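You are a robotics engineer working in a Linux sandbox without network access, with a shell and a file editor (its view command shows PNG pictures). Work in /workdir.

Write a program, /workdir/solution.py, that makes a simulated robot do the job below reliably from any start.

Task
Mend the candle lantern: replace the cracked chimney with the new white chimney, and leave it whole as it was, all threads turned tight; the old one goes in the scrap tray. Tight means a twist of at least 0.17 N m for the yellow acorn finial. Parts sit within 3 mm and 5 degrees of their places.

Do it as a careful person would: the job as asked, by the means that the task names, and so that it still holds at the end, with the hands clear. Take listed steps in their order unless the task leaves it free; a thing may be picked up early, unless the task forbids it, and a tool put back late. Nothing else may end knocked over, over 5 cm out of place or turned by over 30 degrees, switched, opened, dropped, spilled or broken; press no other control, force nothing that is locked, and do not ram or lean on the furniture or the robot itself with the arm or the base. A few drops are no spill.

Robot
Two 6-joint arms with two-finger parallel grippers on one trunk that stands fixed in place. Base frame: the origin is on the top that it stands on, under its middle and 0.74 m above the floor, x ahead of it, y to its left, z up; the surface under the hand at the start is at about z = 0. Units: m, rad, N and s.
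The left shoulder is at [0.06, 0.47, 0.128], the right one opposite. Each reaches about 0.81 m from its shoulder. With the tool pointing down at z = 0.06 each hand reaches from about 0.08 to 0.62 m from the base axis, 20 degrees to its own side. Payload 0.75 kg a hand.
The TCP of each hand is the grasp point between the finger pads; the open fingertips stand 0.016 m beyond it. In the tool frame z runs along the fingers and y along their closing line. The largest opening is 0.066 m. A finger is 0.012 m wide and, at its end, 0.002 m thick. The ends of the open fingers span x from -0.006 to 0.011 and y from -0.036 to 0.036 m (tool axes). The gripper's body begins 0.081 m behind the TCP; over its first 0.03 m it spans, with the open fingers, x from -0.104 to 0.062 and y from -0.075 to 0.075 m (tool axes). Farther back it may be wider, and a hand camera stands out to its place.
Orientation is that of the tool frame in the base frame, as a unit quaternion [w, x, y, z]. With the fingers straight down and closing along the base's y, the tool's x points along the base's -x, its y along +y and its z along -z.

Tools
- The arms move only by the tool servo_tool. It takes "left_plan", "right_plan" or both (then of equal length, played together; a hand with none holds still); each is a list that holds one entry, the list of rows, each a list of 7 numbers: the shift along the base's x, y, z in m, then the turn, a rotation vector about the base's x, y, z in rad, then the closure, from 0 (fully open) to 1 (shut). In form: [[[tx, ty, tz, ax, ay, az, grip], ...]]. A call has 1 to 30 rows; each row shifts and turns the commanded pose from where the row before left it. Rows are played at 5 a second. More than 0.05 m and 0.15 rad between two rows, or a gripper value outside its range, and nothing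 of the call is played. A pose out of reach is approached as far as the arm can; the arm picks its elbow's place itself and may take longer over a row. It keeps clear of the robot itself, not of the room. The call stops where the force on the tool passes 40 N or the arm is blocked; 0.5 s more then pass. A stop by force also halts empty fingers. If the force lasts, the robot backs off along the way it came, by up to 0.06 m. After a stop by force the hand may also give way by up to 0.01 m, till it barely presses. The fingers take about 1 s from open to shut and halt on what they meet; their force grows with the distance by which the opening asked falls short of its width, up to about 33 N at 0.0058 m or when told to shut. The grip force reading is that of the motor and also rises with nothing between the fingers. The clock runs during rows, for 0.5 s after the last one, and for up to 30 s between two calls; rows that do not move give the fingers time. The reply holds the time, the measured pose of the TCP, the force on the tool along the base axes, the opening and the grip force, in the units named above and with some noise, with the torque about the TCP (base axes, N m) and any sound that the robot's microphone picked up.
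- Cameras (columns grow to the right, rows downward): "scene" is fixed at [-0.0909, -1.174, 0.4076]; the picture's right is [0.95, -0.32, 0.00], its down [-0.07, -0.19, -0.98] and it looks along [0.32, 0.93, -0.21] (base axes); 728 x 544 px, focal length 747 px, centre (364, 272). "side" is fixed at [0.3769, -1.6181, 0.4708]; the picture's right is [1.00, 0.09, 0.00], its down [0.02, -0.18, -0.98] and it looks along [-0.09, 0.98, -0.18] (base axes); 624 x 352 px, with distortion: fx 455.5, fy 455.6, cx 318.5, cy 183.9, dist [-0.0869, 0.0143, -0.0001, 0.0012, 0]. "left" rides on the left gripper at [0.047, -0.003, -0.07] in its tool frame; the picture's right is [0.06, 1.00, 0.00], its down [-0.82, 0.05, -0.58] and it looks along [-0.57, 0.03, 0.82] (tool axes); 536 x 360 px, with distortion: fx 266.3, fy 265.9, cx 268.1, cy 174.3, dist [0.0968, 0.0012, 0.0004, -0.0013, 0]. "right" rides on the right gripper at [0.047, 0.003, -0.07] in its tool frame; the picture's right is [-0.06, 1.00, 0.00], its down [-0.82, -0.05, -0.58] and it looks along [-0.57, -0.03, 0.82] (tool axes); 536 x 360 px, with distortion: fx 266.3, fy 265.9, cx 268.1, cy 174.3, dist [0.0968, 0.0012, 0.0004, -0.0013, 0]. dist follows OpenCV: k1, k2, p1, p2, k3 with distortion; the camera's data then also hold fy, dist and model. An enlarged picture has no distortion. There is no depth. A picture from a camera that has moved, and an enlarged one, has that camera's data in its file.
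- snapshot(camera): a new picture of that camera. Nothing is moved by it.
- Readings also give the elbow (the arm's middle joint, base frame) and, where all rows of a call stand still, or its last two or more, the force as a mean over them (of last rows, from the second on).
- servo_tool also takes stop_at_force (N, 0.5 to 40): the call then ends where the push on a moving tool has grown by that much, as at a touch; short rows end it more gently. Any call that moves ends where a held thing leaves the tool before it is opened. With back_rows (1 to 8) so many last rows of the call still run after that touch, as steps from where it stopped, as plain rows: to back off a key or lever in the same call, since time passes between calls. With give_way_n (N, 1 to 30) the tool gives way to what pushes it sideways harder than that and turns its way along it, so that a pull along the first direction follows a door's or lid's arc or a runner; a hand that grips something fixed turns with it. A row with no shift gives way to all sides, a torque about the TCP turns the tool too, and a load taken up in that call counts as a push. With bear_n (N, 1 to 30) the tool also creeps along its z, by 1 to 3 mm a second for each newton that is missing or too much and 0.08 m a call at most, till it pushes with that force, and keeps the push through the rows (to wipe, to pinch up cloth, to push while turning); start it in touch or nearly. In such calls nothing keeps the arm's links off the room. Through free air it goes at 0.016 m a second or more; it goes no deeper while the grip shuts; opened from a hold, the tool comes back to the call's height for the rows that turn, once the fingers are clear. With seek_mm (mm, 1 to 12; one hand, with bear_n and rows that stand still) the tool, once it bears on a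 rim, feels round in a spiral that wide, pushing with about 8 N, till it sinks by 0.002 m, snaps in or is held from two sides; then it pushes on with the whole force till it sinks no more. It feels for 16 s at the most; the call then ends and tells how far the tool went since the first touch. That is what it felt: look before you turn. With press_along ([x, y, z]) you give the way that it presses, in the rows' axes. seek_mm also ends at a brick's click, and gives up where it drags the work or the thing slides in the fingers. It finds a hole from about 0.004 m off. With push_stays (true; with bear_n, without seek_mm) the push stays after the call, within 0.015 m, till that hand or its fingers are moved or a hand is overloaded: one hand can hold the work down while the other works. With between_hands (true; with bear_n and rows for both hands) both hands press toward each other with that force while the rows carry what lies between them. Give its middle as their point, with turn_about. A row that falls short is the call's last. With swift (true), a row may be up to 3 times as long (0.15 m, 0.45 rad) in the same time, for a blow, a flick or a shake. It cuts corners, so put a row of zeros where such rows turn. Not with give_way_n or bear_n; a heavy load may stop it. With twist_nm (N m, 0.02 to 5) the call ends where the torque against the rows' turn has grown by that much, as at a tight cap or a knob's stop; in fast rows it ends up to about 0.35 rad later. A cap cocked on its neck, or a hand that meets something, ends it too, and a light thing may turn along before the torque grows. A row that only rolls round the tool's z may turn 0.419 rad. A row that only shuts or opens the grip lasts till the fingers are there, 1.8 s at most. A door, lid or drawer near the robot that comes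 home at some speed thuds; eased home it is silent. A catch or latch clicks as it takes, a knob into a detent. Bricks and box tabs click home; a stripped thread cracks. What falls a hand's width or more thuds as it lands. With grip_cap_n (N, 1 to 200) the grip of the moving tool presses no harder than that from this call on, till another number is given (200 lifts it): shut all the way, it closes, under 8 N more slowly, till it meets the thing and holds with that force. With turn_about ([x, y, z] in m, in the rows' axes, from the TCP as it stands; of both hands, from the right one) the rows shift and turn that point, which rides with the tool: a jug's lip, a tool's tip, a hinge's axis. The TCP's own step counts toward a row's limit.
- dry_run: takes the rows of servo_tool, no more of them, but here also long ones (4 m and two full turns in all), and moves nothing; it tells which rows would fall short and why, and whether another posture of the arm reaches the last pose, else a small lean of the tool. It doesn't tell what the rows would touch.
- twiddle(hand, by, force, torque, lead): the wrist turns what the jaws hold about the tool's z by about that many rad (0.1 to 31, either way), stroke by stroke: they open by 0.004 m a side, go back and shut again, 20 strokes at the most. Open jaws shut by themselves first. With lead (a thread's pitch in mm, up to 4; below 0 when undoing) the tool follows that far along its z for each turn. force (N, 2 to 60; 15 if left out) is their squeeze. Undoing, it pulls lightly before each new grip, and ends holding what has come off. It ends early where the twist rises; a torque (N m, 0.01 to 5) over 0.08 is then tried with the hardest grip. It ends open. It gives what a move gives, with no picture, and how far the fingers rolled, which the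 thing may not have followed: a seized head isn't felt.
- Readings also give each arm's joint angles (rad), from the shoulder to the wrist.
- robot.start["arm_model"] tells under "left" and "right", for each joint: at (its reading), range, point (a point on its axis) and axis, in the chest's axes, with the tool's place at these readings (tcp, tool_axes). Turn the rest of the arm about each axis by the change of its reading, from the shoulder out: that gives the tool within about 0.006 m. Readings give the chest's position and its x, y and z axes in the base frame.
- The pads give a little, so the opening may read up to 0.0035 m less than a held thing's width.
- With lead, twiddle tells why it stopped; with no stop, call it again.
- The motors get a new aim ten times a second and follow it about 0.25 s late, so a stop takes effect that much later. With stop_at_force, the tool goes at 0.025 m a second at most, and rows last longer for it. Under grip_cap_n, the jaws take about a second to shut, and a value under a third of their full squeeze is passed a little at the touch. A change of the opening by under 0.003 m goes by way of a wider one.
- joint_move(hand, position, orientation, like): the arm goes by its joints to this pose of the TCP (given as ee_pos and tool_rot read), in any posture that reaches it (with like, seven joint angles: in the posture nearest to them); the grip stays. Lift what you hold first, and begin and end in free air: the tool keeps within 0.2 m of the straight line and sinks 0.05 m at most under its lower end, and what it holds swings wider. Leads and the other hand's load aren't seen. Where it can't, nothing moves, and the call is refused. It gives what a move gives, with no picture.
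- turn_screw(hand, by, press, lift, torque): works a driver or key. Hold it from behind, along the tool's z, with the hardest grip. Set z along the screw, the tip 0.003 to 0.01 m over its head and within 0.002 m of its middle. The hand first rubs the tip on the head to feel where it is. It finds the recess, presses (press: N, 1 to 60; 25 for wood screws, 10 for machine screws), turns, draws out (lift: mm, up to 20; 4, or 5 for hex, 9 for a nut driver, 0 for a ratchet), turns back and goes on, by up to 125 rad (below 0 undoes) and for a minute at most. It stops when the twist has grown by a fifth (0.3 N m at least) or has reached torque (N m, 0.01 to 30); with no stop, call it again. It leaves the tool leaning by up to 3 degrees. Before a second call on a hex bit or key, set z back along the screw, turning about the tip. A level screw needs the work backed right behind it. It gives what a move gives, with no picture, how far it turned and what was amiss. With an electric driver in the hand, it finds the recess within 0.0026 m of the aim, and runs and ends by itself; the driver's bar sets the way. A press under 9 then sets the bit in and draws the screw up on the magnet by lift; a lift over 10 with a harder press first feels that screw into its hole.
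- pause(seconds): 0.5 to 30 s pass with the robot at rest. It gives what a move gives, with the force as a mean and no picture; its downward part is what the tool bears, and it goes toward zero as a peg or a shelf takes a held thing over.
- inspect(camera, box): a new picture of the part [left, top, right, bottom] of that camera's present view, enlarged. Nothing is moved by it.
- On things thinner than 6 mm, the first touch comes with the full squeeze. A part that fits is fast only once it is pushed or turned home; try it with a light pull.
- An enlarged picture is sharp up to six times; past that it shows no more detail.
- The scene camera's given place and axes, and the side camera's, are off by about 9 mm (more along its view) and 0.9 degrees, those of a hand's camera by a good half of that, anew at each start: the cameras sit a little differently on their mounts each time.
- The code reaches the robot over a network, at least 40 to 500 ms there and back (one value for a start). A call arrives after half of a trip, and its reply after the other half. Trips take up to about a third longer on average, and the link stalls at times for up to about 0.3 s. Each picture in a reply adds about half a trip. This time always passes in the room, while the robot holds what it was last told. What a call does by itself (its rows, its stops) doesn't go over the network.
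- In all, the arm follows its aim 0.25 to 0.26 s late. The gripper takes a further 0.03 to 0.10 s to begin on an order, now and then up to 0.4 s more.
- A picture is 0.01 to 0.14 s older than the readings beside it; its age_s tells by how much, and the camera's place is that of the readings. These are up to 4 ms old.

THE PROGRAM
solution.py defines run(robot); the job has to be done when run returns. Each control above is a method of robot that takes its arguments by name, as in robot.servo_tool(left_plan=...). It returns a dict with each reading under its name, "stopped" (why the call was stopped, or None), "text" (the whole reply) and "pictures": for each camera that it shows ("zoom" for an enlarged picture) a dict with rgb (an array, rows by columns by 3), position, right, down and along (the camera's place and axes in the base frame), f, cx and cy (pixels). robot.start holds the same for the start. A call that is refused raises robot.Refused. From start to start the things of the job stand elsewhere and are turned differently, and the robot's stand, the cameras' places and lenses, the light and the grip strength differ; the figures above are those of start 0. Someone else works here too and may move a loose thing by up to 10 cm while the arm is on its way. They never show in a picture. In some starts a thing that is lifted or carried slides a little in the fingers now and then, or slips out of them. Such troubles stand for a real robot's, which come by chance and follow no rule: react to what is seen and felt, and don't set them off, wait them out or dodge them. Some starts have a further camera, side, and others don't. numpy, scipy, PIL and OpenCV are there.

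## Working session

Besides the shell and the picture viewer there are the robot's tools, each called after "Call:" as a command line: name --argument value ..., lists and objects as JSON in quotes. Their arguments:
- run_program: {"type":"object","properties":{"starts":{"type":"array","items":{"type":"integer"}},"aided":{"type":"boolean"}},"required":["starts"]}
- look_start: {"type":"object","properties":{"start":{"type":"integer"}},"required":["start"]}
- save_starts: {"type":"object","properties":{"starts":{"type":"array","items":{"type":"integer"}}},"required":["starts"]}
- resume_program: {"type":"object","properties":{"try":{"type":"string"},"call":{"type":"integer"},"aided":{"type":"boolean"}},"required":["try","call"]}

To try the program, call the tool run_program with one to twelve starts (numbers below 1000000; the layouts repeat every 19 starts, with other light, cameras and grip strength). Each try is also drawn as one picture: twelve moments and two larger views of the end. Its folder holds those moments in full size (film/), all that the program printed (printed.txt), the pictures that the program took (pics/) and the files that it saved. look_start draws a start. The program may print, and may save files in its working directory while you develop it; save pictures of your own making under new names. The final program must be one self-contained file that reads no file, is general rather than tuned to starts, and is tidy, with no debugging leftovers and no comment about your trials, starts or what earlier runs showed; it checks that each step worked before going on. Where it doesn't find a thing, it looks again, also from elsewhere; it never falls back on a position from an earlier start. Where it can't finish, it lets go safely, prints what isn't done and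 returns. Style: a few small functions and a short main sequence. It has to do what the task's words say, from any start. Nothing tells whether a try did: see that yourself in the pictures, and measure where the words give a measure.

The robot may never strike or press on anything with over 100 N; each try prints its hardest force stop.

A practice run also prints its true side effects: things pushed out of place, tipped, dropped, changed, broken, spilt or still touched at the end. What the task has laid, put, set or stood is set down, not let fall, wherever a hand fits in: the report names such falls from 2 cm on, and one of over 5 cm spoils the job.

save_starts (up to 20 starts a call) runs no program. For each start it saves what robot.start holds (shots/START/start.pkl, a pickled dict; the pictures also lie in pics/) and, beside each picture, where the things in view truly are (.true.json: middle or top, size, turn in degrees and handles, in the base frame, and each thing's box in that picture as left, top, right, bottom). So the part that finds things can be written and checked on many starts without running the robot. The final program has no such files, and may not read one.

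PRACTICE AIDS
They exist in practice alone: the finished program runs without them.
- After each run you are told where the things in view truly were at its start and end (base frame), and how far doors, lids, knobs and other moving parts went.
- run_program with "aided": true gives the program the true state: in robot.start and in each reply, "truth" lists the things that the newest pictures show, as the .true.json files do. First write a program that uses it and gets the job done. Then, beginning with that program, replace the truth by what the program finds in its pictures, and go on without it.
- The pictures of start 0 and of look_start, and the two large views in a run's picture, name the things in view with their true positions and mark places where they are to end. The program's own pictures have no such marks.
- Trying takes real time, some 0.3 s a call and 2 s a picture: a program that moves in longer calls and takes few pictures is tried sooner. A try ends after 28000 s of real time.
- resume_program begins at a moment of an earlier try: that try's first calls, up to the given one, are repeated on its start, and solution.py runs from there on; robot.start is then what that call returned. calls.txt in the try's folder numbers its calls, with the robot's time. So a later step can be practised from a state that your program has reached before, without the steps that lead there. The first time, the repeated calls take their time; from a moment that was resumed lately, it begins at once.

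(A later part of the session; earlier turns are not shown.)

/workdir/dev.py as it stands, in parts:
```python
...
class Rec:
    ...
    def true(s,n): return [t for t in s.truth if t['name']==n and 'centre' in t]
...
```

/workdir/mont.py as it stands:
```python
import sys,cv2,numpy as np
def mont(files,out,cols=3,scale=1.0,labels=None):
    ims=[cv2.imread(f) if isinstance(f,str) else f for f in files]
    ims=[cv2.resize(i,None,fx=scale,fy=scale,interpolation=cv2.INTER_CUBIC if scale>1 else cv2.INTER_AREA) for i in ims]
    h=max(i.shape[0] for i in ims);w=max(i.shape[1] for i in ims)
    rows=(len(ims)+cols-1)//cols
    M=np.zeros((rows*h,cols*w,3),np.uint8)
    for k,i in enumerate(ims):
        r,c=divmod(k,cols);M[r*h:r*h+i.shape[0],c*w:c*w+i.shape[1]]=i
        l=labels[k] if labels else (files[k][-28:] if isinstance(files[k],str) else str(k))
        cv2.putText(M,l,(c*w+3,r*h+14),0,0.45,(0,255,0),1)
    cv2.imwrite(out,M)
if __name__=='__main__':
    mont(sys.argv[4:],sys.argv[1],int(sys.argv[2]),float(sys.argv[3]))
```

```bash
cd /workdir; ls -la; cat core.py
```

```text
total 652
drwxr-xr-x  7 agent agent   4096 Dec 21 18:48 .
drwxr-xr-x 22 root  root    4096 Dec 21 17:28 ..
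-rw-r--r--  1 agent agent   2082 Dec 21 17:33 base.py
-rw-r--r--  1 agent agent 480752 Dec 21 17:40 cal.pkl
-rw-r--r--  1 agent agent  22560 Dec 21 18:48 core.py
-rw-r--r--  1 agent agent   2899 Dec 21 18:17 dev.py
-rw-r--r--  1 agent agent   1003 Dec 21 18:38 exp.py
-rw-r--r--  1 agent agent   1152 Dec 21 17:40 kin.py
-rw-r--r--  1 agent agent    778 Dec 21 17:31 mont.py
-rw-r--r--  1 agent agent   1171 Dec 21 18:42 off.py
drwxr-xr-x  2 agent agent   4096 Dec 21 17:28 pics
-rw-r--r--  1 agent agent    748 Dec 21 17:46 plot.py
-rw-r--r--  1 agent agent   2607 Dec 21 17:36 prof.py
-rw-r--r--  1 agent agent    661 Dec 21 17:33 r.py
drwxr-xr-x 24 agent agent   4096 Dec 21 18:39 runs
drwxr-xr-x 21 agent agent   4096 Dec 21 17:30 shots
-rw-r--r--  1 agent agent  22663 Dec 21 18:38 solution.py
drwxr-xr-x  3 agent agent   4096 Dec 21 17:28 start0
-rw-r--r--  1 agent agent   1175 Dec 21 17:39 t1.py
-rw-r--r--  1 agent agent    417 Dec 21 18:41 t10.py
-rw-r--r--  1 agent agent    803 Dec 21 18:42 t11.py
-rw-r--r--  1 agent agent   1520 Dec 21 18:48 t12.py
-rw-r--r--  1 agent agent    742 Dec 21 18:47 t13.py
-rw-r--r--  1 agent agent    514 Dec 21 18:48 t14.py
-rw-r--r--  1 agent agent   1235 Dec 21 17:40 t2.py
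-rw-r--r--  1 agent agent    341 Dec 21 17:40 t3.py
-rw-r--r--  1 agent agent   3360 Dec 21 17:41 t4.py
-rw-r--r--  1 agent agent   3348 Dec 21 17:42 t5.py
-rw-r--r--  1 agent agent   1153 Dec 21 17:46 t6.py
-rw-r--r--  1 agent agent    506 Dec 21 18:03 t7.py
-rw-r--r--  1 agent agent    417 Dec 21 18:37 t8.py
-rw-r--r--  1 agent agent    276 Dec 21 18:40 t9.py
-rw-r--r--  1 agent agent    624 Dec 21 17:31 tl.py
drwxr-xr-x  2 agent agent   4096 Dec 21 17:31 v
-rw-r--r--  1 agent agent   6299 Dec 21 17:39 vis.py
import copy

import cv2
import numpy as np
from numpy.linalg import inv, norm
from scipy.optimize import least_squares
from scipy.spatial import ConvexHull
from scipy.spatial.transform import Rotation


class Trouble(Exception):
    """A step did not work."""


# ---------------------------------------------------------------- geometry

def frame(shift=(0, 0, 0), turn=(0, 0, 0)):
    pose = np.eye(4)
    pose[:3, :3] = Rotation.from_rotvec(turn).as_matrix()
    pose[:3, 3] = shift
    return pose


def from_axes(place, axes):
    return frame(place, Rotation.from_matrix(np.transpose(axes)).as_rotvec())


def apply(pose, points):
    return np.asarray(points) @ pose[:3, :3].T + pose[:3, 3]


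def turn_of(pose):
    return Rotation.from_matrix(pose[:3, :3]).as_rotvec()


def twist(pose):
    return np.r_[pose[:3, 3], turn_of(pose)]


def gap(goal, pose):
    """Shift and turn, in the base's axes, from one pose to another."""
    return np.r_[goal[:3, 3] - pose[:3, 3], turn_of(goal @ inv(pose))]


def raised(pose, by):
    return frame([0, 0, by]) @ pose


def heading(vector):
    return np.arctan2(vector[1], vector[0])


def unit(angle):
    return np.array([np.cos(angle), np.sin(angle), 0.0])


def wrap(angle):
    return (angle + np.pi) % (2 * np.pi) - np.pi


def upright(place, yaw=0.0):
    return frame(place, [0, 0, yaw])


def downward(place, yaw, lean=0.0):
    """Tool pose with the fingers down, the camera facing along yaw and the tips leaning that way."""
    return upright(place, yaw) @ frame(turn=[0, np.pi - lean, 0])


# ---------------------------------------------------------------- shapes

class Solid:
    """A convex piece of a thing; colour names the picture channel in which it stands out."""

    def __init__(self, points, colour=None, weight=1.0):
        hull = ConvexHull(points)
        self.points = points[hull.vertices]
        self.planes = np.unique(hull.equations.round(6), axis=0)
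        self.colour, self.weight = colour, weight

    def hides(self, eye, points):
        height = self.planes[:, :3] @ eye + self.planes[:, 3] + 2e-4
        slope = (points - eye) @ self.planes[:, :3].T
        cut = -height / np.where(abs(slope) < 1e-12, 1e-12, slope)
        enter = np.where(slope < 0, cut, 0).max(1)
        leave = np.where(slope >= 0, cut, 1).min(1)
        return np.maximum(enter, 0) < np.minimum(leave, 1)


def lathe(profile, colour=None, at=(0, 0, 0), sides=48, weight=1.0):
    """A turned piece from its (radius, height) pairs in mm."""
    angles = np.arange(sides) * 2 * np.pi / sides
    rings = [np.c_[r * np.cos(angles), r * np.sin(angles), np.full(sides, z)] for r, z in profile]
    return Solid(np.vstack(rings) / 1000 + at, colour, weight)


def finial_shape(at=(0, 0, 0)):
    return lathe([(11.5, 1.2), (12.35, 2), (12.35, 17.5), (8.9, 25.5), (2, 30.8)], 'yellow', at, 24)


def ring_shape():
    round_ring, round_wire = np.meshgrid(np.arange(20) * np.pi / 10, np.arange(12) * np.pi / 6)
    radius = 17 + 3 * np.cos(round_wire)
    points = [radius * np.cos(round_ring), 3 * np.sin(round_wire), 208 + radius * np.sin(round_ring)]
    return Solid(np.reshape(points, (3, -1)).T / 1000, 'copper', 0.5)


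def finger_shapes(width, margin=0.0):
    """Both fingers in the tool frame; with a margin they are padded and include the knuckles."""
    corners = np.array([[9.3, 0, 14.6], [9.3, 2, 14.6], [-0.6, 0, 14.6], [-0.6, 2, 14.6],
                        [22.8, 6.27, -52], [22.8, 30.9, -52], [-24.6, 6.27, -52], [-24.6, 30.9, -52]])
    pieces = [corners / 1000]
    if margin:
        steps = np.vstack([np.eye(3), -np.eye(3)]) * margin
        pieces = [(pieces[0][:, None] + steps).reshape(-1, 3),
                  np.array([[x, y, z] for x, z in ((19, -36), (30, -49), (36, -62), (0, -62))
                            for y in (4, 40)]) / 1000]
    return [Solid((piece + [0, width / 2, 0]) * [1, side, 1], 'dark')
            for piece in pieces for side in (1, -1)]


STUDS = [0.062 * unit(angle) for angle in np.radians([90, 210, 330])]
ROOF_TOP = np.array([0, 0, 0.160])
FINIAL = [finial_shape()]
ROOF = [lathe([(78, 150), (78, 160)], 'dark', sides=96),
        lathe([(27, 160), (25, 168), (7, 188)], 'copper'), ring_shape()]
FOOT = [lathe([(82, 0), (82, 14), (74, 24)], 'dark', sides=96)]
SEATED = [finial_shape(stud + ROOF_TOP) for stud in STUDS]
CHIMNEY = [lathe([(28, 0), (28, 124)], 'light'), lathe([(24.6, 124.3), (24.6, 124.4)], 'dark')]
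TRAY = [Solid(np.array([[x * a, y * b, z] for a, b in ((56.5, 73), (53, 76.5)) for x in (-1, 1) for y in (-1, 1)
                        for z in (29, 29.1)]) / 1000, 'dark')]


def around(radius, degrees, height):
    return radius * unit(np.radians(degrees)) + [0, 0, height]


WHOLE_PROBES = ([('yellow', around(62, a, 176), around(55, a + 60, 160)) for a in (90, 210, 330)] * 2
                + [('copper', around(0, 0, 172), around(55, a, 160)) for a in (30, 150, 270)])
CHIMNEY_PROBES = ([('light', around(24, a, z), around(36, a, z)) for a in (90, 270) for z in (30, 60, 90)]
                  + [('light', around(28, a, 112), around(8, a, 124)) for a in (135, 180, 225)]
                  + [('light', around(28, 180, 12), around(38, 180, 0))])
TRAY_PROBES = [('dark', np.array([x * a, y * b, 15]), np.array([x * c, y * d, 15]))
               for a, b, c, d in ((56, 20, 80, 20), (56, 60, 80, 60), (15, 76, 15, 100), (42, 76, 42, 100))
               for x in (-1, 1) for y in (-1, 1)]


# ---------------------------------------------------------------- pictures

MIX = {'dark': [-1 / 3] * 3, 'light': [1 / 3] * 3, 'yellow': [0.5, 0.5, -1], 'copper': [1, -0.5, -0.5]}
CONTRAST = {'dark': 0.4, 'light': 0.3, 'yellow': 0.8, 'copper': 0.35}


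class Picture:
    def __init__(self, data):
        self.rgb = data['rgb'].astype(np.float32)
        self.focal = np.array([data['f'], data.get('fy', data['f'])])
        self.centre = np.array([data['cx'], data['cy']]) - 0.5
        self.dist = np.array(data.get('dist', np.zeros(5)), float)
        self.pose = from_axes(data['position'], [data['right'], data['down'], data['along']])
        self.blockers = []

    def channel(self, colour, rgb=None):
        return (self.rgb if rgb is None else rgb) @ np.float32(MIX[colour])

    def project(self, points):
        """Pixels of points given in the base frame."""
        local = (points - self.pose[:3, 3]) @ self.pose[:3, :3]
        depth = np.maximum(local[..., 2], 1e-3)
        x, y = local[..., 0] / depth, local[..., 1] / depth
        k1, k2, p1, p2, k3 = self.dist
        r2 = np.minimum(x * x + y * y, 2.5)
        k = 1 + r2 * (k1 + r2 * (k2 + r2 * k3))
        bent = [x * k + 2 * p1 * x * y + p2 * (r2 + 2 * x * x), y * k + p1 * (r2 + 2 * y * y) + 2 * p2 * x * y]
        return np.stack(bent, -1) * self.focal + self.centre

    def on_level(self, pixels, height):
        """Points at that height which the pixels show."""
        matrix = np.array([[self.focal[0], 0, self.centre[0]], [0, self.focal[1], self.centre[1]], [0, 0, 1]])
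        flat = cv2.undistortPoints(np.reshape(pixels, (-1, 1, 2)).astype(float), matrix, self.dist)[:, 0]
        rays = np.c_[flat, np.ones(len(flat))] @ self.pose[:3, :3].T
        eye = self.pose[:3, 3]
        return eye + rays * (height - eye[2]) / np.minimum(rays[:, 2:], -1e-3)

    def inside(self, pixels, margin=3):
        return ((pixels >= margin) & (pixels < np.array(self.rgb.shape[1::-1]) - margin)).all(-1)

    def hidden(self):
        """Mask of the pixels that show the hand and what it holds."""
        mask = np.zeros(self.rgb.shape[:2], np.uint8)
        for solid, pose in self.blockers:
            pixels = outline(self, solid, pose)[1]
            if len(pixels):
                cv2.fillPoly(mask, [pixels.clip(-3000, 3000).round().astype(np.int32)], 1)
        return mask > 0

    def sample(self, pixels):
        return cv2.remap(self.rgb, pixels.astype(np.float32), None, cv2.INTER_LINEAR,
                         borderMode=cv2.BORDER_REPLICATE)


def outline(picture, solid, pose):
    """Evenly spaced points of a solid's outline: its own coordinates, pixels and outward normals."""
    local = apply(inv(picture.pose) @ pose, solid.points)
    if local[:, 2].min() < 0.003:
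        return np.zeros((0, 3)), np.zeros((0, 2)), np.zeros((0, 2))
    flat = local[:, :2] / local[:, 2:] * picture.focal
    hull = cv2.convexHull(flat.astype(np.float32), returnPoints=False)[:, 0]
    hull = np.r_[hull, hull[0]]
    run = np.r_[0, np.cumsum(norm(np.diff(flat[hull], axis=0), axis=1))]
    count = int(np.clip(run[-1] / 4, 12, 400))
    stops = (np.arange(count) + 0.5) * run[-1] / count
    side = np.searchsorted(run, stops) - 1
    share = ((stops - run[side]) / (run[side + 1] - run[side]))[:, None]
    first, last = hull[side], hull[side + 1]
    share = share / local[last, 2:] / (share / local[last, 2:] + (1 - share) / local[first, 2:])
    along = solid.points[last] - solid.points[first]
    points = solid.points[first] + share * along
    pixels = picture.project(apply(pose, points))
    tangent = picture.project(apply(pose, points + 1e-3 * along)) - pixels
    return points, pixels, tangent[:, ::-1] * [1, -1] / (norm(tangent, axis=1)[:, None] + 1e-15)


def visible_outline(picture, model, pose, blockers=()):
    """The outlines of a model's coloured solids, as far as nothing known hides them."""
    others = [(solid, pose) for solid in model] + list(blockers) + picture.blockers
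    for solid in model:
        if solid.colour:
            points, pixels, normals = outline(picture, solid, pose)
            seen = picture.inside(pixels)
            for other, its_pose in others:
                if (other is not solid or its_pose is not pose) and seen.any():
                    back = inv(its_pose)
                    seen[seen] = ~other.hides(apply(back, picture.pose[:3, 3]), apply(back @ pose, points[seen]))
            if seen.any():
                yield solid, points[seen], pixels[seen], normals[seen]


def nearest_edges(picture, colour, pixels, normals, reach):
    """For each outline point, how far along its normal the best edge lies, and how strong it is."""
    steps = np.arange(-reach - 2, reach + 2.01, 0.5)
    lines = pixels[:, None] + normals[:, None] * steps[:, None]
    aside = normals[:, None, ::-1] * [1, -1]
    values = picture.channel(colour, sum(picture.sample(lines + aside * k) for k in (-1, 0, 1)) / 3)
    fall, steps = values[:, :-4] - values[:, 4:], steps[2:-2]
    before, peak, after = fall[:, :-2], fall[:, 1:-1], fall[:, 2:]
    merit = peak * (peak >= before) * (peak > after) * np.exp(-0.5 * (steps[1:-1] / reach) ** 2)
    best = np.arange(len(pixels)), merit.argmax(1)
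    bend = np.minimum(before[best] - 2 * peak[best] + after[best], -1e-6)
    found = merit[best] > 3
    offset = steps[1:-1][best[1]] + 0.25 * (before[best] - after[best]) / bend
    return np.where(found, offset, 0), np.where(found, peak[best], 0)


def fit(picture, model, prior, spread, reach=12, blockers=(), start=None):
    """Pull a model onto the picture's edges. Gives its pose and the share of its outline that matches."""
    pose = prior if start is None else start
    stiffness = np.diag(1 / np.square(spread))
    nudges = [frame(step[:3], step[3:]) for step in np.eye(6) * 1e-6]
    for reach in [r for r in (40, 28, 18, 12, 8, 5, 3, 2, 2) if r <= reach]:
        matches = []
        for solid, points, pixels, normals in visible_outline(picture, model, pose, blockers):
            offset, strength = nearest_edges(picture, solid.colour, pixels, normals, reach)
            matches.append((points, pixels + normals * offset[:, None], normals,
                            np.minimum(strength / 15, 1) * solid.weight))
        if sum(len(match[0]) for match in matches) < 10:
            return pose, 0.0
        points, goals, normals, weights = map(np.concatenate, zip(*matches))
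        for _ in range(4):
            pixels = picture.project(apply(pose, points))
            misses = ((goals - pixels) * normals).sum(1)
            slopes = np.array([((picture.project(apply(pose @ nudge, points)) - pixels) * normals).sum(1)
                               for nudge in nudges]) / 1e-6
            trust = weights / (1 + (4 * misses / reach) ** 2) ** 2 / (reach / 2) ** 2
            step = np.linalg.solve((slopes * trust) @ slopes.T + stiffness,
                                   slopes @ (trust * misses) - stiffness @ twist(inv(prior) @ pose))
            pose = pose @ frame(step[:3], step[3:])
    return pose, np.mean((weights > 0) & (abs(misses) < 1))


class Thing:
    """Something on the table: its solids, the probes that betray it, and where it was last seen.

    A probe is a colour, a point of that colour and a point beside it (mm). Round things turn
    their probes to face the camera; the others are tried at each of their turns (degrees)."""

    def __init__(self, name, model, probes, turns=None):
        self.name, self.model, self.probes, self.turns = name, model, probes, turns
        self.pose = None

    @property
    def place(self):
        return self.pose[:3, 3]


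def likely_poses(picture, thing, places, count=3):
    """The few standing poses, out of these places, at which a thing's probes answer best."""
    places = places[picture.inside(picture.project(places + thing.probes[0][1] / 1000), -40)]
    if not len(places):
        return []
    away = heading((places - picture.pose[:3, 3]).T)
    yaws = away[None] if thing.turns is None else np.radians(thing.turns)[:, None] + 0 * away
    logs = np.log(cv2.GaussianBlur(picture.rgb, (0, 0), 1) + 10)
    logs[picture.hidden()] = np.nan
    scores = np.zeros(yaws.shape)
    for colour, *pair in thing.probes:
        shade = picture.channel(colour, logs)
        values = []
        for x, y, z in np.array(pair) / 1000:
            turned = (x + 1j * y) * np.exp(1j * yaws)
            pixels = picture.project(places + np.stack([turned.real, turned.imag, z + 0 * yaws], -1))
            values.append(cv2.remap(shade, pixels.astype(np.float32), None, cv2.INTER_NEAREST, borderValue=np.nan))
        scores += np.nan_to_num(np.clip((values[0] - values[1]) / CONTRAST[colour], -1, 1)) / len(thing.probes)
    found = []
    while len(found) < count and scores.max() > 0.35:
        turn, best = np.unravel_index(scores.argmax(), scores.shape)
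        found.append((upright(places[best], yaws[turn, best]), scores.max()))
        scores[:, norm(places - places[best], axis=1) < 0.02] = 0
    return found


# ---------------------------------------------------------------- arms

JOINTS = [0, 1, 3, 4, 5, 6]
LAG = np.array([0.0025, 0.010, 0.008, 0.003, 0.004, 0.004])     # half of each joint's dead band
OFFSET_SPREAD = np.array([0.02, 0.005, 0.008, 0.04, 0.04, 0.04])
WIDEST = 0.066


class Arm:
    """One arm, with the joint offsets and camera mount that turn its readings into true poses."""

    def __init__(self, robot, name):
        self.robot, self.name, self.state = robot, name, robot.start
        model = robot.start['arm_model'][name]
        chest = from_axes(robot.start['chest position'], robot.start['chest axes'])
        self.home_angles = np.array(model['at'])[JOINTS]
        self.limits = np.array(model['range'])[JOINTS]
        self.pivots = apply(chest, np.array(model['point'])[JOINTS])
        self.axes = np.array(model['axis'])[JOINTS] @ chest[:3, :3].T
        self.home_tool = chest @ from_axes(model['tcp'], model['tool_axes'])
        self.shoulder = self.pivots[1]
        self.mount = inv(self.home_tool) @ Picture(robot.start['pictures'][name]).pose
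        self.offsets, self.slack, self.closure = np.zeros(6), np.zeros(6), 0.0
        self.aim = self.angles()
        self.sense = np.sign(self.axes[5] @ self.home_tool[:3, 2])

    def chain(self, angles):
        """Tool pose and Jacobian at these joint angles."""
        pose, pivots, axes = np.eye(4), [], []
        for pivot, axis, angle in zip(self.pivots, self.axes, angles - self.home_angles):
            pivots.append(apply(pose, pivot))
            axes.append(pose[:3, :3] @ axis)
            pose = pose @ frame(pivot, axis * angle) @ frame(-pivot)
        pose = pose @ self.home_tool
        return pose, np.c_[np.cross(axes, pose[:3, 3] - pivots), axes].T

    def solve(self, goal, angles):
        for _ in range(40):
            pose, jacobian = self.chain(angles)
            error = gap(goal, pose)
            if abs(error).max() < 1e-5:
                break
            step = np.linalg.solve(jacobian.T @ jacobian + 1e-5 * np.eye(6), jacobian.T @ error)
            angles = angles + step / max(1, abs(step).max() / 0.4)
        return angles

    def reading(self, key):
        return np.array(self.state[f'{self.name}_{key}'])

    def angles(self):
        read = frame(self.reading('ee_pos'), Rotation.from_quat(np.roll(self.reading('tool_rot'), -1)).as_rotvec())
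        return self.solve(read, self.reading('joint angles')[JOINTS])

    def tool(self):
        return self.chain(self.angles() + self.offsets)[0]

    def call(self, control, **arguments):
        self.state = getattr(self.robot, control)(**arguments)
        return self.state

    def play(self, path, **options):
        """Lead the commanded joint angles along a path. Gives the reason if it was stopped."""
        for first in range(0, len(path), 30):
            part = path[first:first + 30]
            poses = [self.chain(angles)[0] for angles in [self.aim, *part]]
            rows = [[*map(float, gap(new, old)), self.closure] for old, new in zip(poses, poses[1:])]
            trail = self.aim - self.angles()
            stopped = self.call('servo_tool', **{self.name + '_plan': [rows]}, **options)['stopped']
            self.aim = self.angles() if stopped else part[-1]
            self.slack = np.clip(self.slack + self.aim - self.angles() - trail, -LAG, LAG)
            if stopped:
                return stopped

    def jump(self, goal):
        """Go through free air by the joints; the commanded pose is known exactly from then on."""
        self.aim = self.posture(goal)
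        self.call('joint_move', hand=self.name, position=goal[:3, 3].tolist(),
                  orientation=np.roll(Rotation.from_rotvec(turn_of(goal)).as_quat(), 1).tolist(),
                  like=np.insert(self.aim, 2, 0).tolist())

    def posture(self, goal):
        """True joint angles for a tool pose, with the elbow up and the wrist unwound."""
        away = heading(goal[:3, 3] - self.shoulder)
        seed = [self.sense * away, 0.2, 1.0, 0, 1.7, self.sense * wrap(away - heading(-goal[:, 0]))]
        angles = self.solve(goal, np.array(seed))
        angles[5] = wrap(angles[5])
        return angles

    def move(self, goal, pace=0.03, **options):
        """One straight move towards a true pose, with each joint's dead band taken up."""
        wanted = self.posture(goal) - self.offsets - self.angles()
        push = np.clip(wanted / 0.002, -1, 1)
        change = wanted + abs(push) * (np.sign(push) * LAG * 0.8 - self.slack)
        start, end = self.chain(self.aim)[0], self.chain(self.aim + change)[0]
        count = int(max(norm(gap(end, start)[:3]) / pace, abs(change).sum() / 0.13)) + 1
        path = []
        for share in np.arange(1, count + 1) / count:
            angles = self.aim + share * change
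            pose = self.chain(angles)[0]
            pose[:3, 3] = start[:3, 3] + share * (end - start)[:3, 3]
            path.append(self.solve(pose, angles))
        return self.play(path + path[-1:], **options)

    def roll(self, by, rise=0.0, pace=0.4, **options):
        """Turn the last joint alone, while the hand rises evenly."""
        end = self.solve(raised(self.chain(self.aim)[0], rise), self.aim) + [0, 0, 0, 0, 0, self.sense * by]
        return self.play(list(np.linspace(self.aim, end, int(abs(by) / pace) + 2)[1:]), **options)

    def settle(self, goal, within=0.0007, tries=6):
        for _ in range(tries):
            error = gap(goal, self.tool())
            if norm(error[:2]) < within and abs(error[2]) < 2 * within and norm(error[3:]) < 0.012:
                return True
            self.move(goal)
        return False

    def set_opening(self, width):
        self.closure = float(np.clip(1 - width / WIDEST, 0, 1))
        self.play([self.aim])
        return float(self.reading('grip_width'))

    def look(self, box=None):
        reply = self.robot.inspect(camera=self.name, box=box) if box else self.robot.snapshot(camera=self.name)
        picture = Picture(next(iter(reply['pictures'].values())))
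        picture.angles = self.angles()
        tool = self.tool()
        picture.pose = tool @ self.mount
        picture.blockers = [(solid, tool) for solid in finger_shapes(self.reading('grip_width'), 0.0015)]
        return picture

    def find_mount(self, pictures):
        """Where the camera sits on the hand, from the outline of the open fingers."""
        merged = copy.copy(pictures[0])
        brightest = np.max([picture.rgb for picture in pictures], 0)
        merged.rgb = np.maximum(brightest, 0.5 * np.percentile(brightest, 75)).astype(np.float32)
        merged.pose, merged.blockers = np.eye(4), []
        fingers, prior = finger_shapes(self.reading('grip_width')), inv(self.mount)
        fits = [fit(merged, fingers, prior, [0.01] * 6, 28, start=frame([0, 0, shift]) @ prior)
                for shift in (0, -0.008, 0.008, -0.016, 0.016)]
        pose, quality = max(fits, key=lambda found: found[1])
        self.mount = inv(pose)
        return quality


def find_offsets(arms, sightings, lantern):
    """Both arms' joint offsets from sightings (arm, joint angles, pose in the camera) of the lantern.

    Gives the lantern's pose and the worst miss, in units of a sighting's usual error."""
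    def misses(values):
        offsets = dict(zip(arms, values[3:].reshape(-1, 6)))
        roof = upright([*values[:2], 0], values[2]) @ frame(ROOF_TOP)
        rows = [offset / OFFSET_SPREAD for offset in offsets.values()]
        for arm, angles, seen in sightings:
            pose = arm.chain(angles + offsets[arm])[0] @ arm.mount @ seen
            rows.append(gap(pose @ frame(ROOF_TOP), roof) / ([0.0006] * 3 + [0.005] * 3))
        return np.concatenate(rows)
    first = np.r_[lantern[:2, 3], heading(lantern[:, 0]), np.zeros(6 * len(arms))]
    result = least_squares(misses, first, x_scale=0.01, loss='soft_l1')
    for arm, offset in zip(arms, result.x[3:].reshape(-1, 6)):
        arm.offsets = offset
    return upright([*result.x[:2], 0], result.x[2]), abs(result.fun).max()
```

```bash
cd /workdir; cat dev.py; echo ------; cat off.py; echo ------; cat exp.py; echo -----; cat t12.py; ls runs shots v | head -120
```

```text
# ---- dev helpers
import pickle, time, sys
np.set_printoptions(precision=4,suppress=True,linewidth=200)
LOG=open('log.txt','w')
def say(*a): print(*a,file=LOG,flush=True)
class Rec:
    def __init__(s,robot): s.r=robot; s.start=robot.start; s.Refused=robot.Refused; s.truth=robot.start.get('truth'); s.n=0; s.pics=[]
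    def __getattr__(s,name):
        def f(**k):
            t=time.time(); r=getattr(s.r,name)(**k); s.n+=1
            if r.get('pictures'): s.truth=r.get('truth')
            if name not in('snapshot','inspect','dry_run'):
                h=k.get('hand') or ('left' if 'left_plan' in k else 'right')
                extra={a:b for a,b in k.items() if not a.endswith('_plan') and a!='hand'}
                more={a:b for a,b in r.items() if not a.startswith(('left','right','chest')) and a not in('text','truth','pictures','clock','stopped')}
                say(f'   [{s.n}] {name} {h} t={r["clock"]} ({time.time()-t:.0f}s)',extra or '','q',r[h+'_joint angles'][:2]+r[h+'_joint angles'][3:],'z',r[h+'_ee_pos'][2],'F',r[h+'_contact_force'],'Tz',r[h+'_wrist_torque'][2],'w',r[h+'_grip_width'],r[h+'_grip_force'],r['stopped'] or '',more or '')
            return r
        return f
    def true(s,n): return [t for t in s.truth if t['name']==n and 'centre' in t]
def tpose(t,z=0): return upright([*t['centre'][:2],z],np.radians(t['yaw']))
def show(pose): 
    return 'p%s tilt%s yaw%.1f'%((pose[:3,3]*1e3).round(1),np.degrees(pose[:2,2]).round(1),np.degrees(heading(pose[:,0])))
def calib(robot,a,L):
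    d=L[:3,3]-a.shoulder; az=heading(d); D=norm(d[:2]); sg=1 if a.name=='right' else -1
    pics=[a.look()]; first=True
    for r,side,z in ((min(D-.1,.42),-.35*sg,.28),(min(D-.1,.42),0.1*sg,.29),(min(D-.05,.46),0,.27)):
        p=a.shoulder+r*unit(az+side); p[2]=z
        (a.jump if first else a.move)(downward(p,heading(L[:3,3]-p))); first=False; pics.append(a.look())
    m0=a.mount; q=a.find_mount(pics); say('mount',q,twist(a.mount@inv(m0))*1e3)
    S=[]
    for p in pics[1:]:
        p.pose=a.chain(p.angles)[0]@a.mount
        T,q=fit(p,ROOF+FOOT+SEATED,L,[.03]*3+[.1]*3,40); say('lantern',q,show(T))
        if q>.6: S.append((p.angles,inv(p.pose)@T))
    L=a.find_offsets(S,L); say('offsets',np.degrees(a.offsets),show(L))
    return L
def checkpoint(robot,name,obj):
    import types; m=types.ModuleType(__name__); m.__dict__.update(globals()); sys.modules[__name__]=m
    class P(pickle.Pickler):
        def persistent_id(s,o): return 'robot' if o is robot else None
    with open(f'ck_{name}.pkl','wb') as f: P(f).dump((robot.n,obj))
    say('CHECKPOINT',name,robot.n)
def restore(robot,path):
    class U(pickle.Unpickler):
        def persistent_load(s,o): return robot
        def find_class(s,m,n): return globals()[n] if n in globals() and not m.startswith(('numpy','scipy')) else super().find_class(m,n)
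    robot.n,obj=U(open(path,'rb')).load(); return obj
------
from core import *
import pickle,time,sys
np.set_printoptions(precision=3,suppress=True,linewidth=200)
class R: pass
def show(pose): return 'p%s tilt%s yaw%.1f'%((pose[:3,3]*1e3).round(1),np.degrees(pose[:2,2]).round(1),np.degrees(heading(pose[:,0])))
def load(n,run='014'):
    s,D=pickle.load(open(f'runs/{run}_start{n}/data.pkl','rb')); r=R(); r.start=s
    arms={k:Arm(r,k) for k in('left','right')}; T={}
    for d in D+[s]:
        for t in d['truth']:
            if 'centre' in t: T[t['name']]=upright([*t['centre'][:2],0],np.radians(t['yaw']))
    return arms,D,T
def pic(a,d):
    p=Picture(d['pic']); p.angles=d['angles']; tool=a.chain(p.angles+a.offsets)[0]; p.pose=tool@a.mount
    p.blockers=[(s,tool) for s in finger_shapes(d['width'],.0015)]; return p
def grid(step,x0=.05,x1=.5,y0=-.5,y1=.3): return np.array([[x,y,0] for x in np.arange(x0,x1,step) for y in np.arange(y0,y1,step)])
def draw(p,model,pose,img=None):
    img=p.rgb[...,::-1].astype(np.uint8).copy() if img is None else img
    for s,pts,px,n in visible_outline(p,model,pose):
        for u in px: cv2.circle(img,tuple(np.round(u*8).astype(int)),4,(0,255,0),-1,cv2.LINE_AA,3)
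    return img
------
def run(robot):
    raw=robot; robot=Rec(robot); L=tpose(robot.true('black candle lantern')[0]); D=[]
    arms={n:Arm(robot,n) for n in('left','right')}
    def snap(a,tag):
        r=robot.snapshot(camera=a.name); D.append(dict(arm=a.name,tag=tag,pic=r['pictures'][a.name],angles=a.angles(),width=a.reading('grip_width'),truth=r['truth']))
    def at(a,az,r,z,face=None):
        p=a.shoulder+r*unit(az); p[2]=z
        return downward(p,az if face is None else heading(face-p))
    for a in arms.values(): a.jump(at(a,0,.25,.31))
    for n in('left','right'):
        a=arms[n]; sg=a.sense
        for az in (10,45,80):
            a.move(at(a,sg*np.radians(az),.24,.30)); snap(a,'survey')
        d=L[:3,3]-a.shoulder; az=heading(d); R=norm(d[:2])
        for r,side,z in ((min(R-.05,.46),0,.27),(min(R-.1,.42),0.1*sg,.29),(min(R-.1,.42),-.35*sg,.28)):
            a.move(at(a,az+side,r,z,L[:3,3])); snap(a,'near')
        a.move(at(a,0,.25,.31))
    pickle.dump((raw.start,D),open('data.pkl','wb'))
-----
from off import *
from mont import mont
lan=Thing('l',ROOF+FOOT+SEATED,WHOLE_PROBES,np.arange(0,120,12))
chim=Thing('c',CHIMNEY,CHIMNEY_PROBES); tray=Thing('t',TRAY,TRAY_PROBES,np.arange(0,180,10))
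for n in range(19,25):
    arms,D,T=load(n); L=T['black candle lantern']; S=[]
    for k,a in arms.items():
        E=[d for d in D if d['arm']==k]
        q=a.find_mount([pic(a,d) for d in E[:3]]); print('mount %.2f'%q,end=' ')
        for d in E[3:]:
            p=pic(a,d); pose=likely_poses(p,lan,grid(.008))[0][0]
            F,q=max([fit(p,lan.model,pose@frame(turn=[0,0,j*2*np.pi/3]),[.02]*3+[.06,.06,.2],18) for j in range(3)],key=lambda x:x[1])
            S.append((a,p.angles,inv(p.pose)@F))
    F,m=find_offsets(list(arms.values()),S,L); print(n,'miss %.1f'%m,gap(F,L)*1e3,[np.degrees(a.offsets).round(1) for a in arms.values()])
    pickle.dump({k:(a.offsets,a.mount) for k,a in arms.items()},open(f'runs/014_start{n}/cal.pkl','wb'))
    for th,name in((tray,'scrap tray'),):
        out=[]
        for d in D:
            p=pic(arms[d['arm']],d)
            for pose,sc in likely_poses(p,th,grid(.006),2):
                F,q=fit(p,th.model,pose,[.01,.01,.001,.003,.003,.1],12); e=gap(F,T[name])
                ok=norm(e[:2])<.03
                out.append((ok,round(sc,2),round(q,2),(e[:2]*1e3).round().tolist()))
        print('  ',name,'TRUE',[(float(o[1]),float(o[2]),*o[3]) for o in out if o[0]],'\n      FALSE',sorted([(float(o[1]),float(o[2])) for o in out if not o[0]],key=lambda x:-x[0]*x[1])[:4])
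runs:
002_start15
003_start15
004_start11
004_start13
004_start2
004_start6
005_start3
006_start15
007_start14
007_start2
008_start14
009_start14
010_start14
011_start14
012_start14
013_start15
014_start19
014_start20
014_start21
014_start22
014_start23
014_start24

shots:
0
1
10
11
12
13
14
15
16
17
18
2
3
4
5
6
7
8
9

v:
a.png
b.png
c.png
```

View /workdir/start0/pics/000_scene.png

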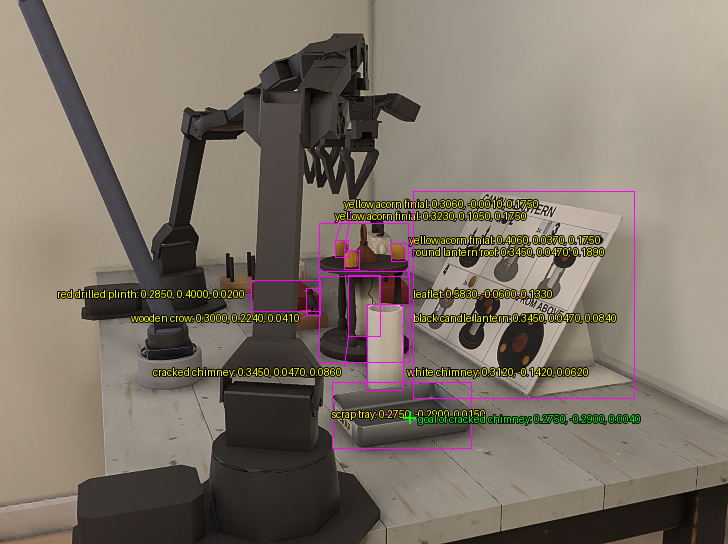

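```bash
cd /workdir; cat mont.py tl.py; ls shots/0 shots/0/*; python3 - <<'E'
import json,glob
for f in glob.glob('shots/0/**/*.true.json',recursive=True)[:1]:
    print(f); print(open(f).read()[:4000])
E
```

```text
import sys,cv2,numpy as np
def mont(files,out,cols=3,scale=1.0,labels=None):
    ims=[cv2.imread(f) if isinstance(f,str) else f for f in files]
    ims=[cv2.resize(i,None,fx=scale,fy=scale,interpolation=cv2.INTER_CUBIC if scale>1 else cv2.INTER_AREA) for i in ims]
    h=max(i.shape[0] for i in ims);w=max(i.shape[1] for i in ims)
    rows=(len(ims)+cols-1)//cols
    M=np.zeros((rows*h,cols*w,3),np.uint8)
    for k,i in enumerate(ims):
        r,c=divmod(k,cols);M[r*h:r*h+i.shape[0],c*w:c*w+i.shape[1]]=i
        l=labels[k] if labels else (files[k][-28:] if isinstance(files[k],str) else str(k))
        cv2.putText(M,l,(c*w+3,r*h+14),0,0.45,(0,255,0),1)
    cv2.imwrite(out,M)
if __name__=='__main__':
    mont(sys.argv[4:],sys.argv[1],int(sys.argv[2]),float(sys.argv[3]))
import pickle,json,glob,numpy as np
def truth(n):
    T={}
    for f in glob.glob(f'shots/{n}/pics/*.true.json'):
        for t in json.load(open(f))['things']:
            k=(t['name'],tuple(t.get('centre',t.get('top'))))
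            T[k]=t
    return T
if __name__=='__main__':
  for n in range(19):
    s=pickle.load(open(f'shots/{n}/start.pkl','rb'))
    print('---',n,list(s['pictures']),s['left_ee_pos'],s['right_ee_pos'],s['chest position'],s['arm_model']['left']['point'][1])
    for k,t in sorted(truth(n).items()):
        if 'centre' in t: print('  ',t['name'],t['centre'],t['size'],t['yaw'],t.get('foot_top_z'))
shots/0/start.pkl

shots/0:
pics
start.pkl

shots/0/pics:
000_left.json
000_left.png
000_left.true.json
000_right.json
000_right.png
000_right.true.json
000_scene.json
000_scene.png
000_scene.true.json
000_side.json
000_side.png
000_side.true.json
shots/0/pics/000_side.true.json
{"time_s": 0.0, "things": [{"name": "black candle lantern", "centre": [0.345, 0.047, 0.084], "size": [0.164, 0.164, 0.168], "yaw": -99.0, "tilt": 0, "foot_top_z": [0.0, 0.169], "box": [327, 192, 371, 235]}, {"name": "white chimney", "centre": [0.312, -0.142, 0.062], "size": [0.056, 0.056, 0.124], "yaw": -135.0, "tilt": 0, "foot_top_z": [0.0, 0.124], "box": [329, 206, 346, 243]}, {"name": "round lantern roof", "centre": [0.345, 0.047, 0.189], "size": [0.156, 0.156, 0.079], "yaw": -99.0, "tilt": 0, "foot_top_z": [0.15, 0.229], "box": [328, 169, 370, 194]}, {"name": "yellow acorn finial", "centre": [0.406, 0.037, 0.175], "size": [0.025, 0.025, 0.031], "yaw": -99.0, "tilt": 0, "foot_top_z": [0.16, 0.191], "box": [363, 179, 369, 187]}, {"name": "yellow acorn finial", "centre": [0.323, 0.105, 0.175], "size": [0.025, 0.025, 0.031], "yaw": -99.0, "tilt": 0, "foot_top_z": [0.16, 0.191], "box": [341, 176, 347, 184]}, {"name": "yellow acorn finial", "centre": [0.306, -0.001, 0.175], "size": [0.025, 0.025, 0.031], "yaw": -99.0, "tilt": 0, "foot_top_z": [0.16, 0.191], "box": [335, 180, 342, 189]}, {"name": "cracked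 chimney", "centre": [0.345, 0.047, 0.086], "size": [0.056, 0.056, 0.124], "yaw": -99.0, "tilt": 0, "foot_top_z": [0.024, 0.148], "box": [342, 193, 357, 222]}, {"name": "scrap tray", "top": [0.275, -0.29, 0.004], "size": [0.114, 0.154], "yaw": -90.0}, {"name": "wooden crow", "centre": [0.3, 0.224, 0.041], "size": [0.08, 0.018, 0.062], "yaw": -90.0, "tilt": 0, "foot_top_z": [0.01, 0.073]}, {"name": "black sheep head", "centre": [0.21, 0.242, 0.041], "size": [0.048, 0.054, 0.062], "yaw": -90.0, "tilt": 0, "foot_top_z": [0.01, 0.072], "box": [311, 199, 324, 211]}, {"name": "scrap tray", "centre": [0.275, -0.29, 0.015], "size": [0.12, 0.16, 0.03], "yaw": -90.0, "tilt": 0, "foot_top_z": [0.0, 0.03], "box": [295, 242, 350, 265]}, {"name": "leaflet", "centre": [0.583, -0.06, 0.133], "size": [0.42, 0.193, 0.265], "yaw": -90.0, "tilt": 0, "foot_top_z": [0.0, 0.265], "box": [385, 156, 456, 259]}, {"name": "red drilled plinth", "centre": [0.285, 0.4, 0.02], "size": [0.18, 0.11, 0.04], "yaw": -90.0, "tilt": 0, "foot_top_z": [0.0, 0.04], "box": [324, 194, 342, 209]}]}
```

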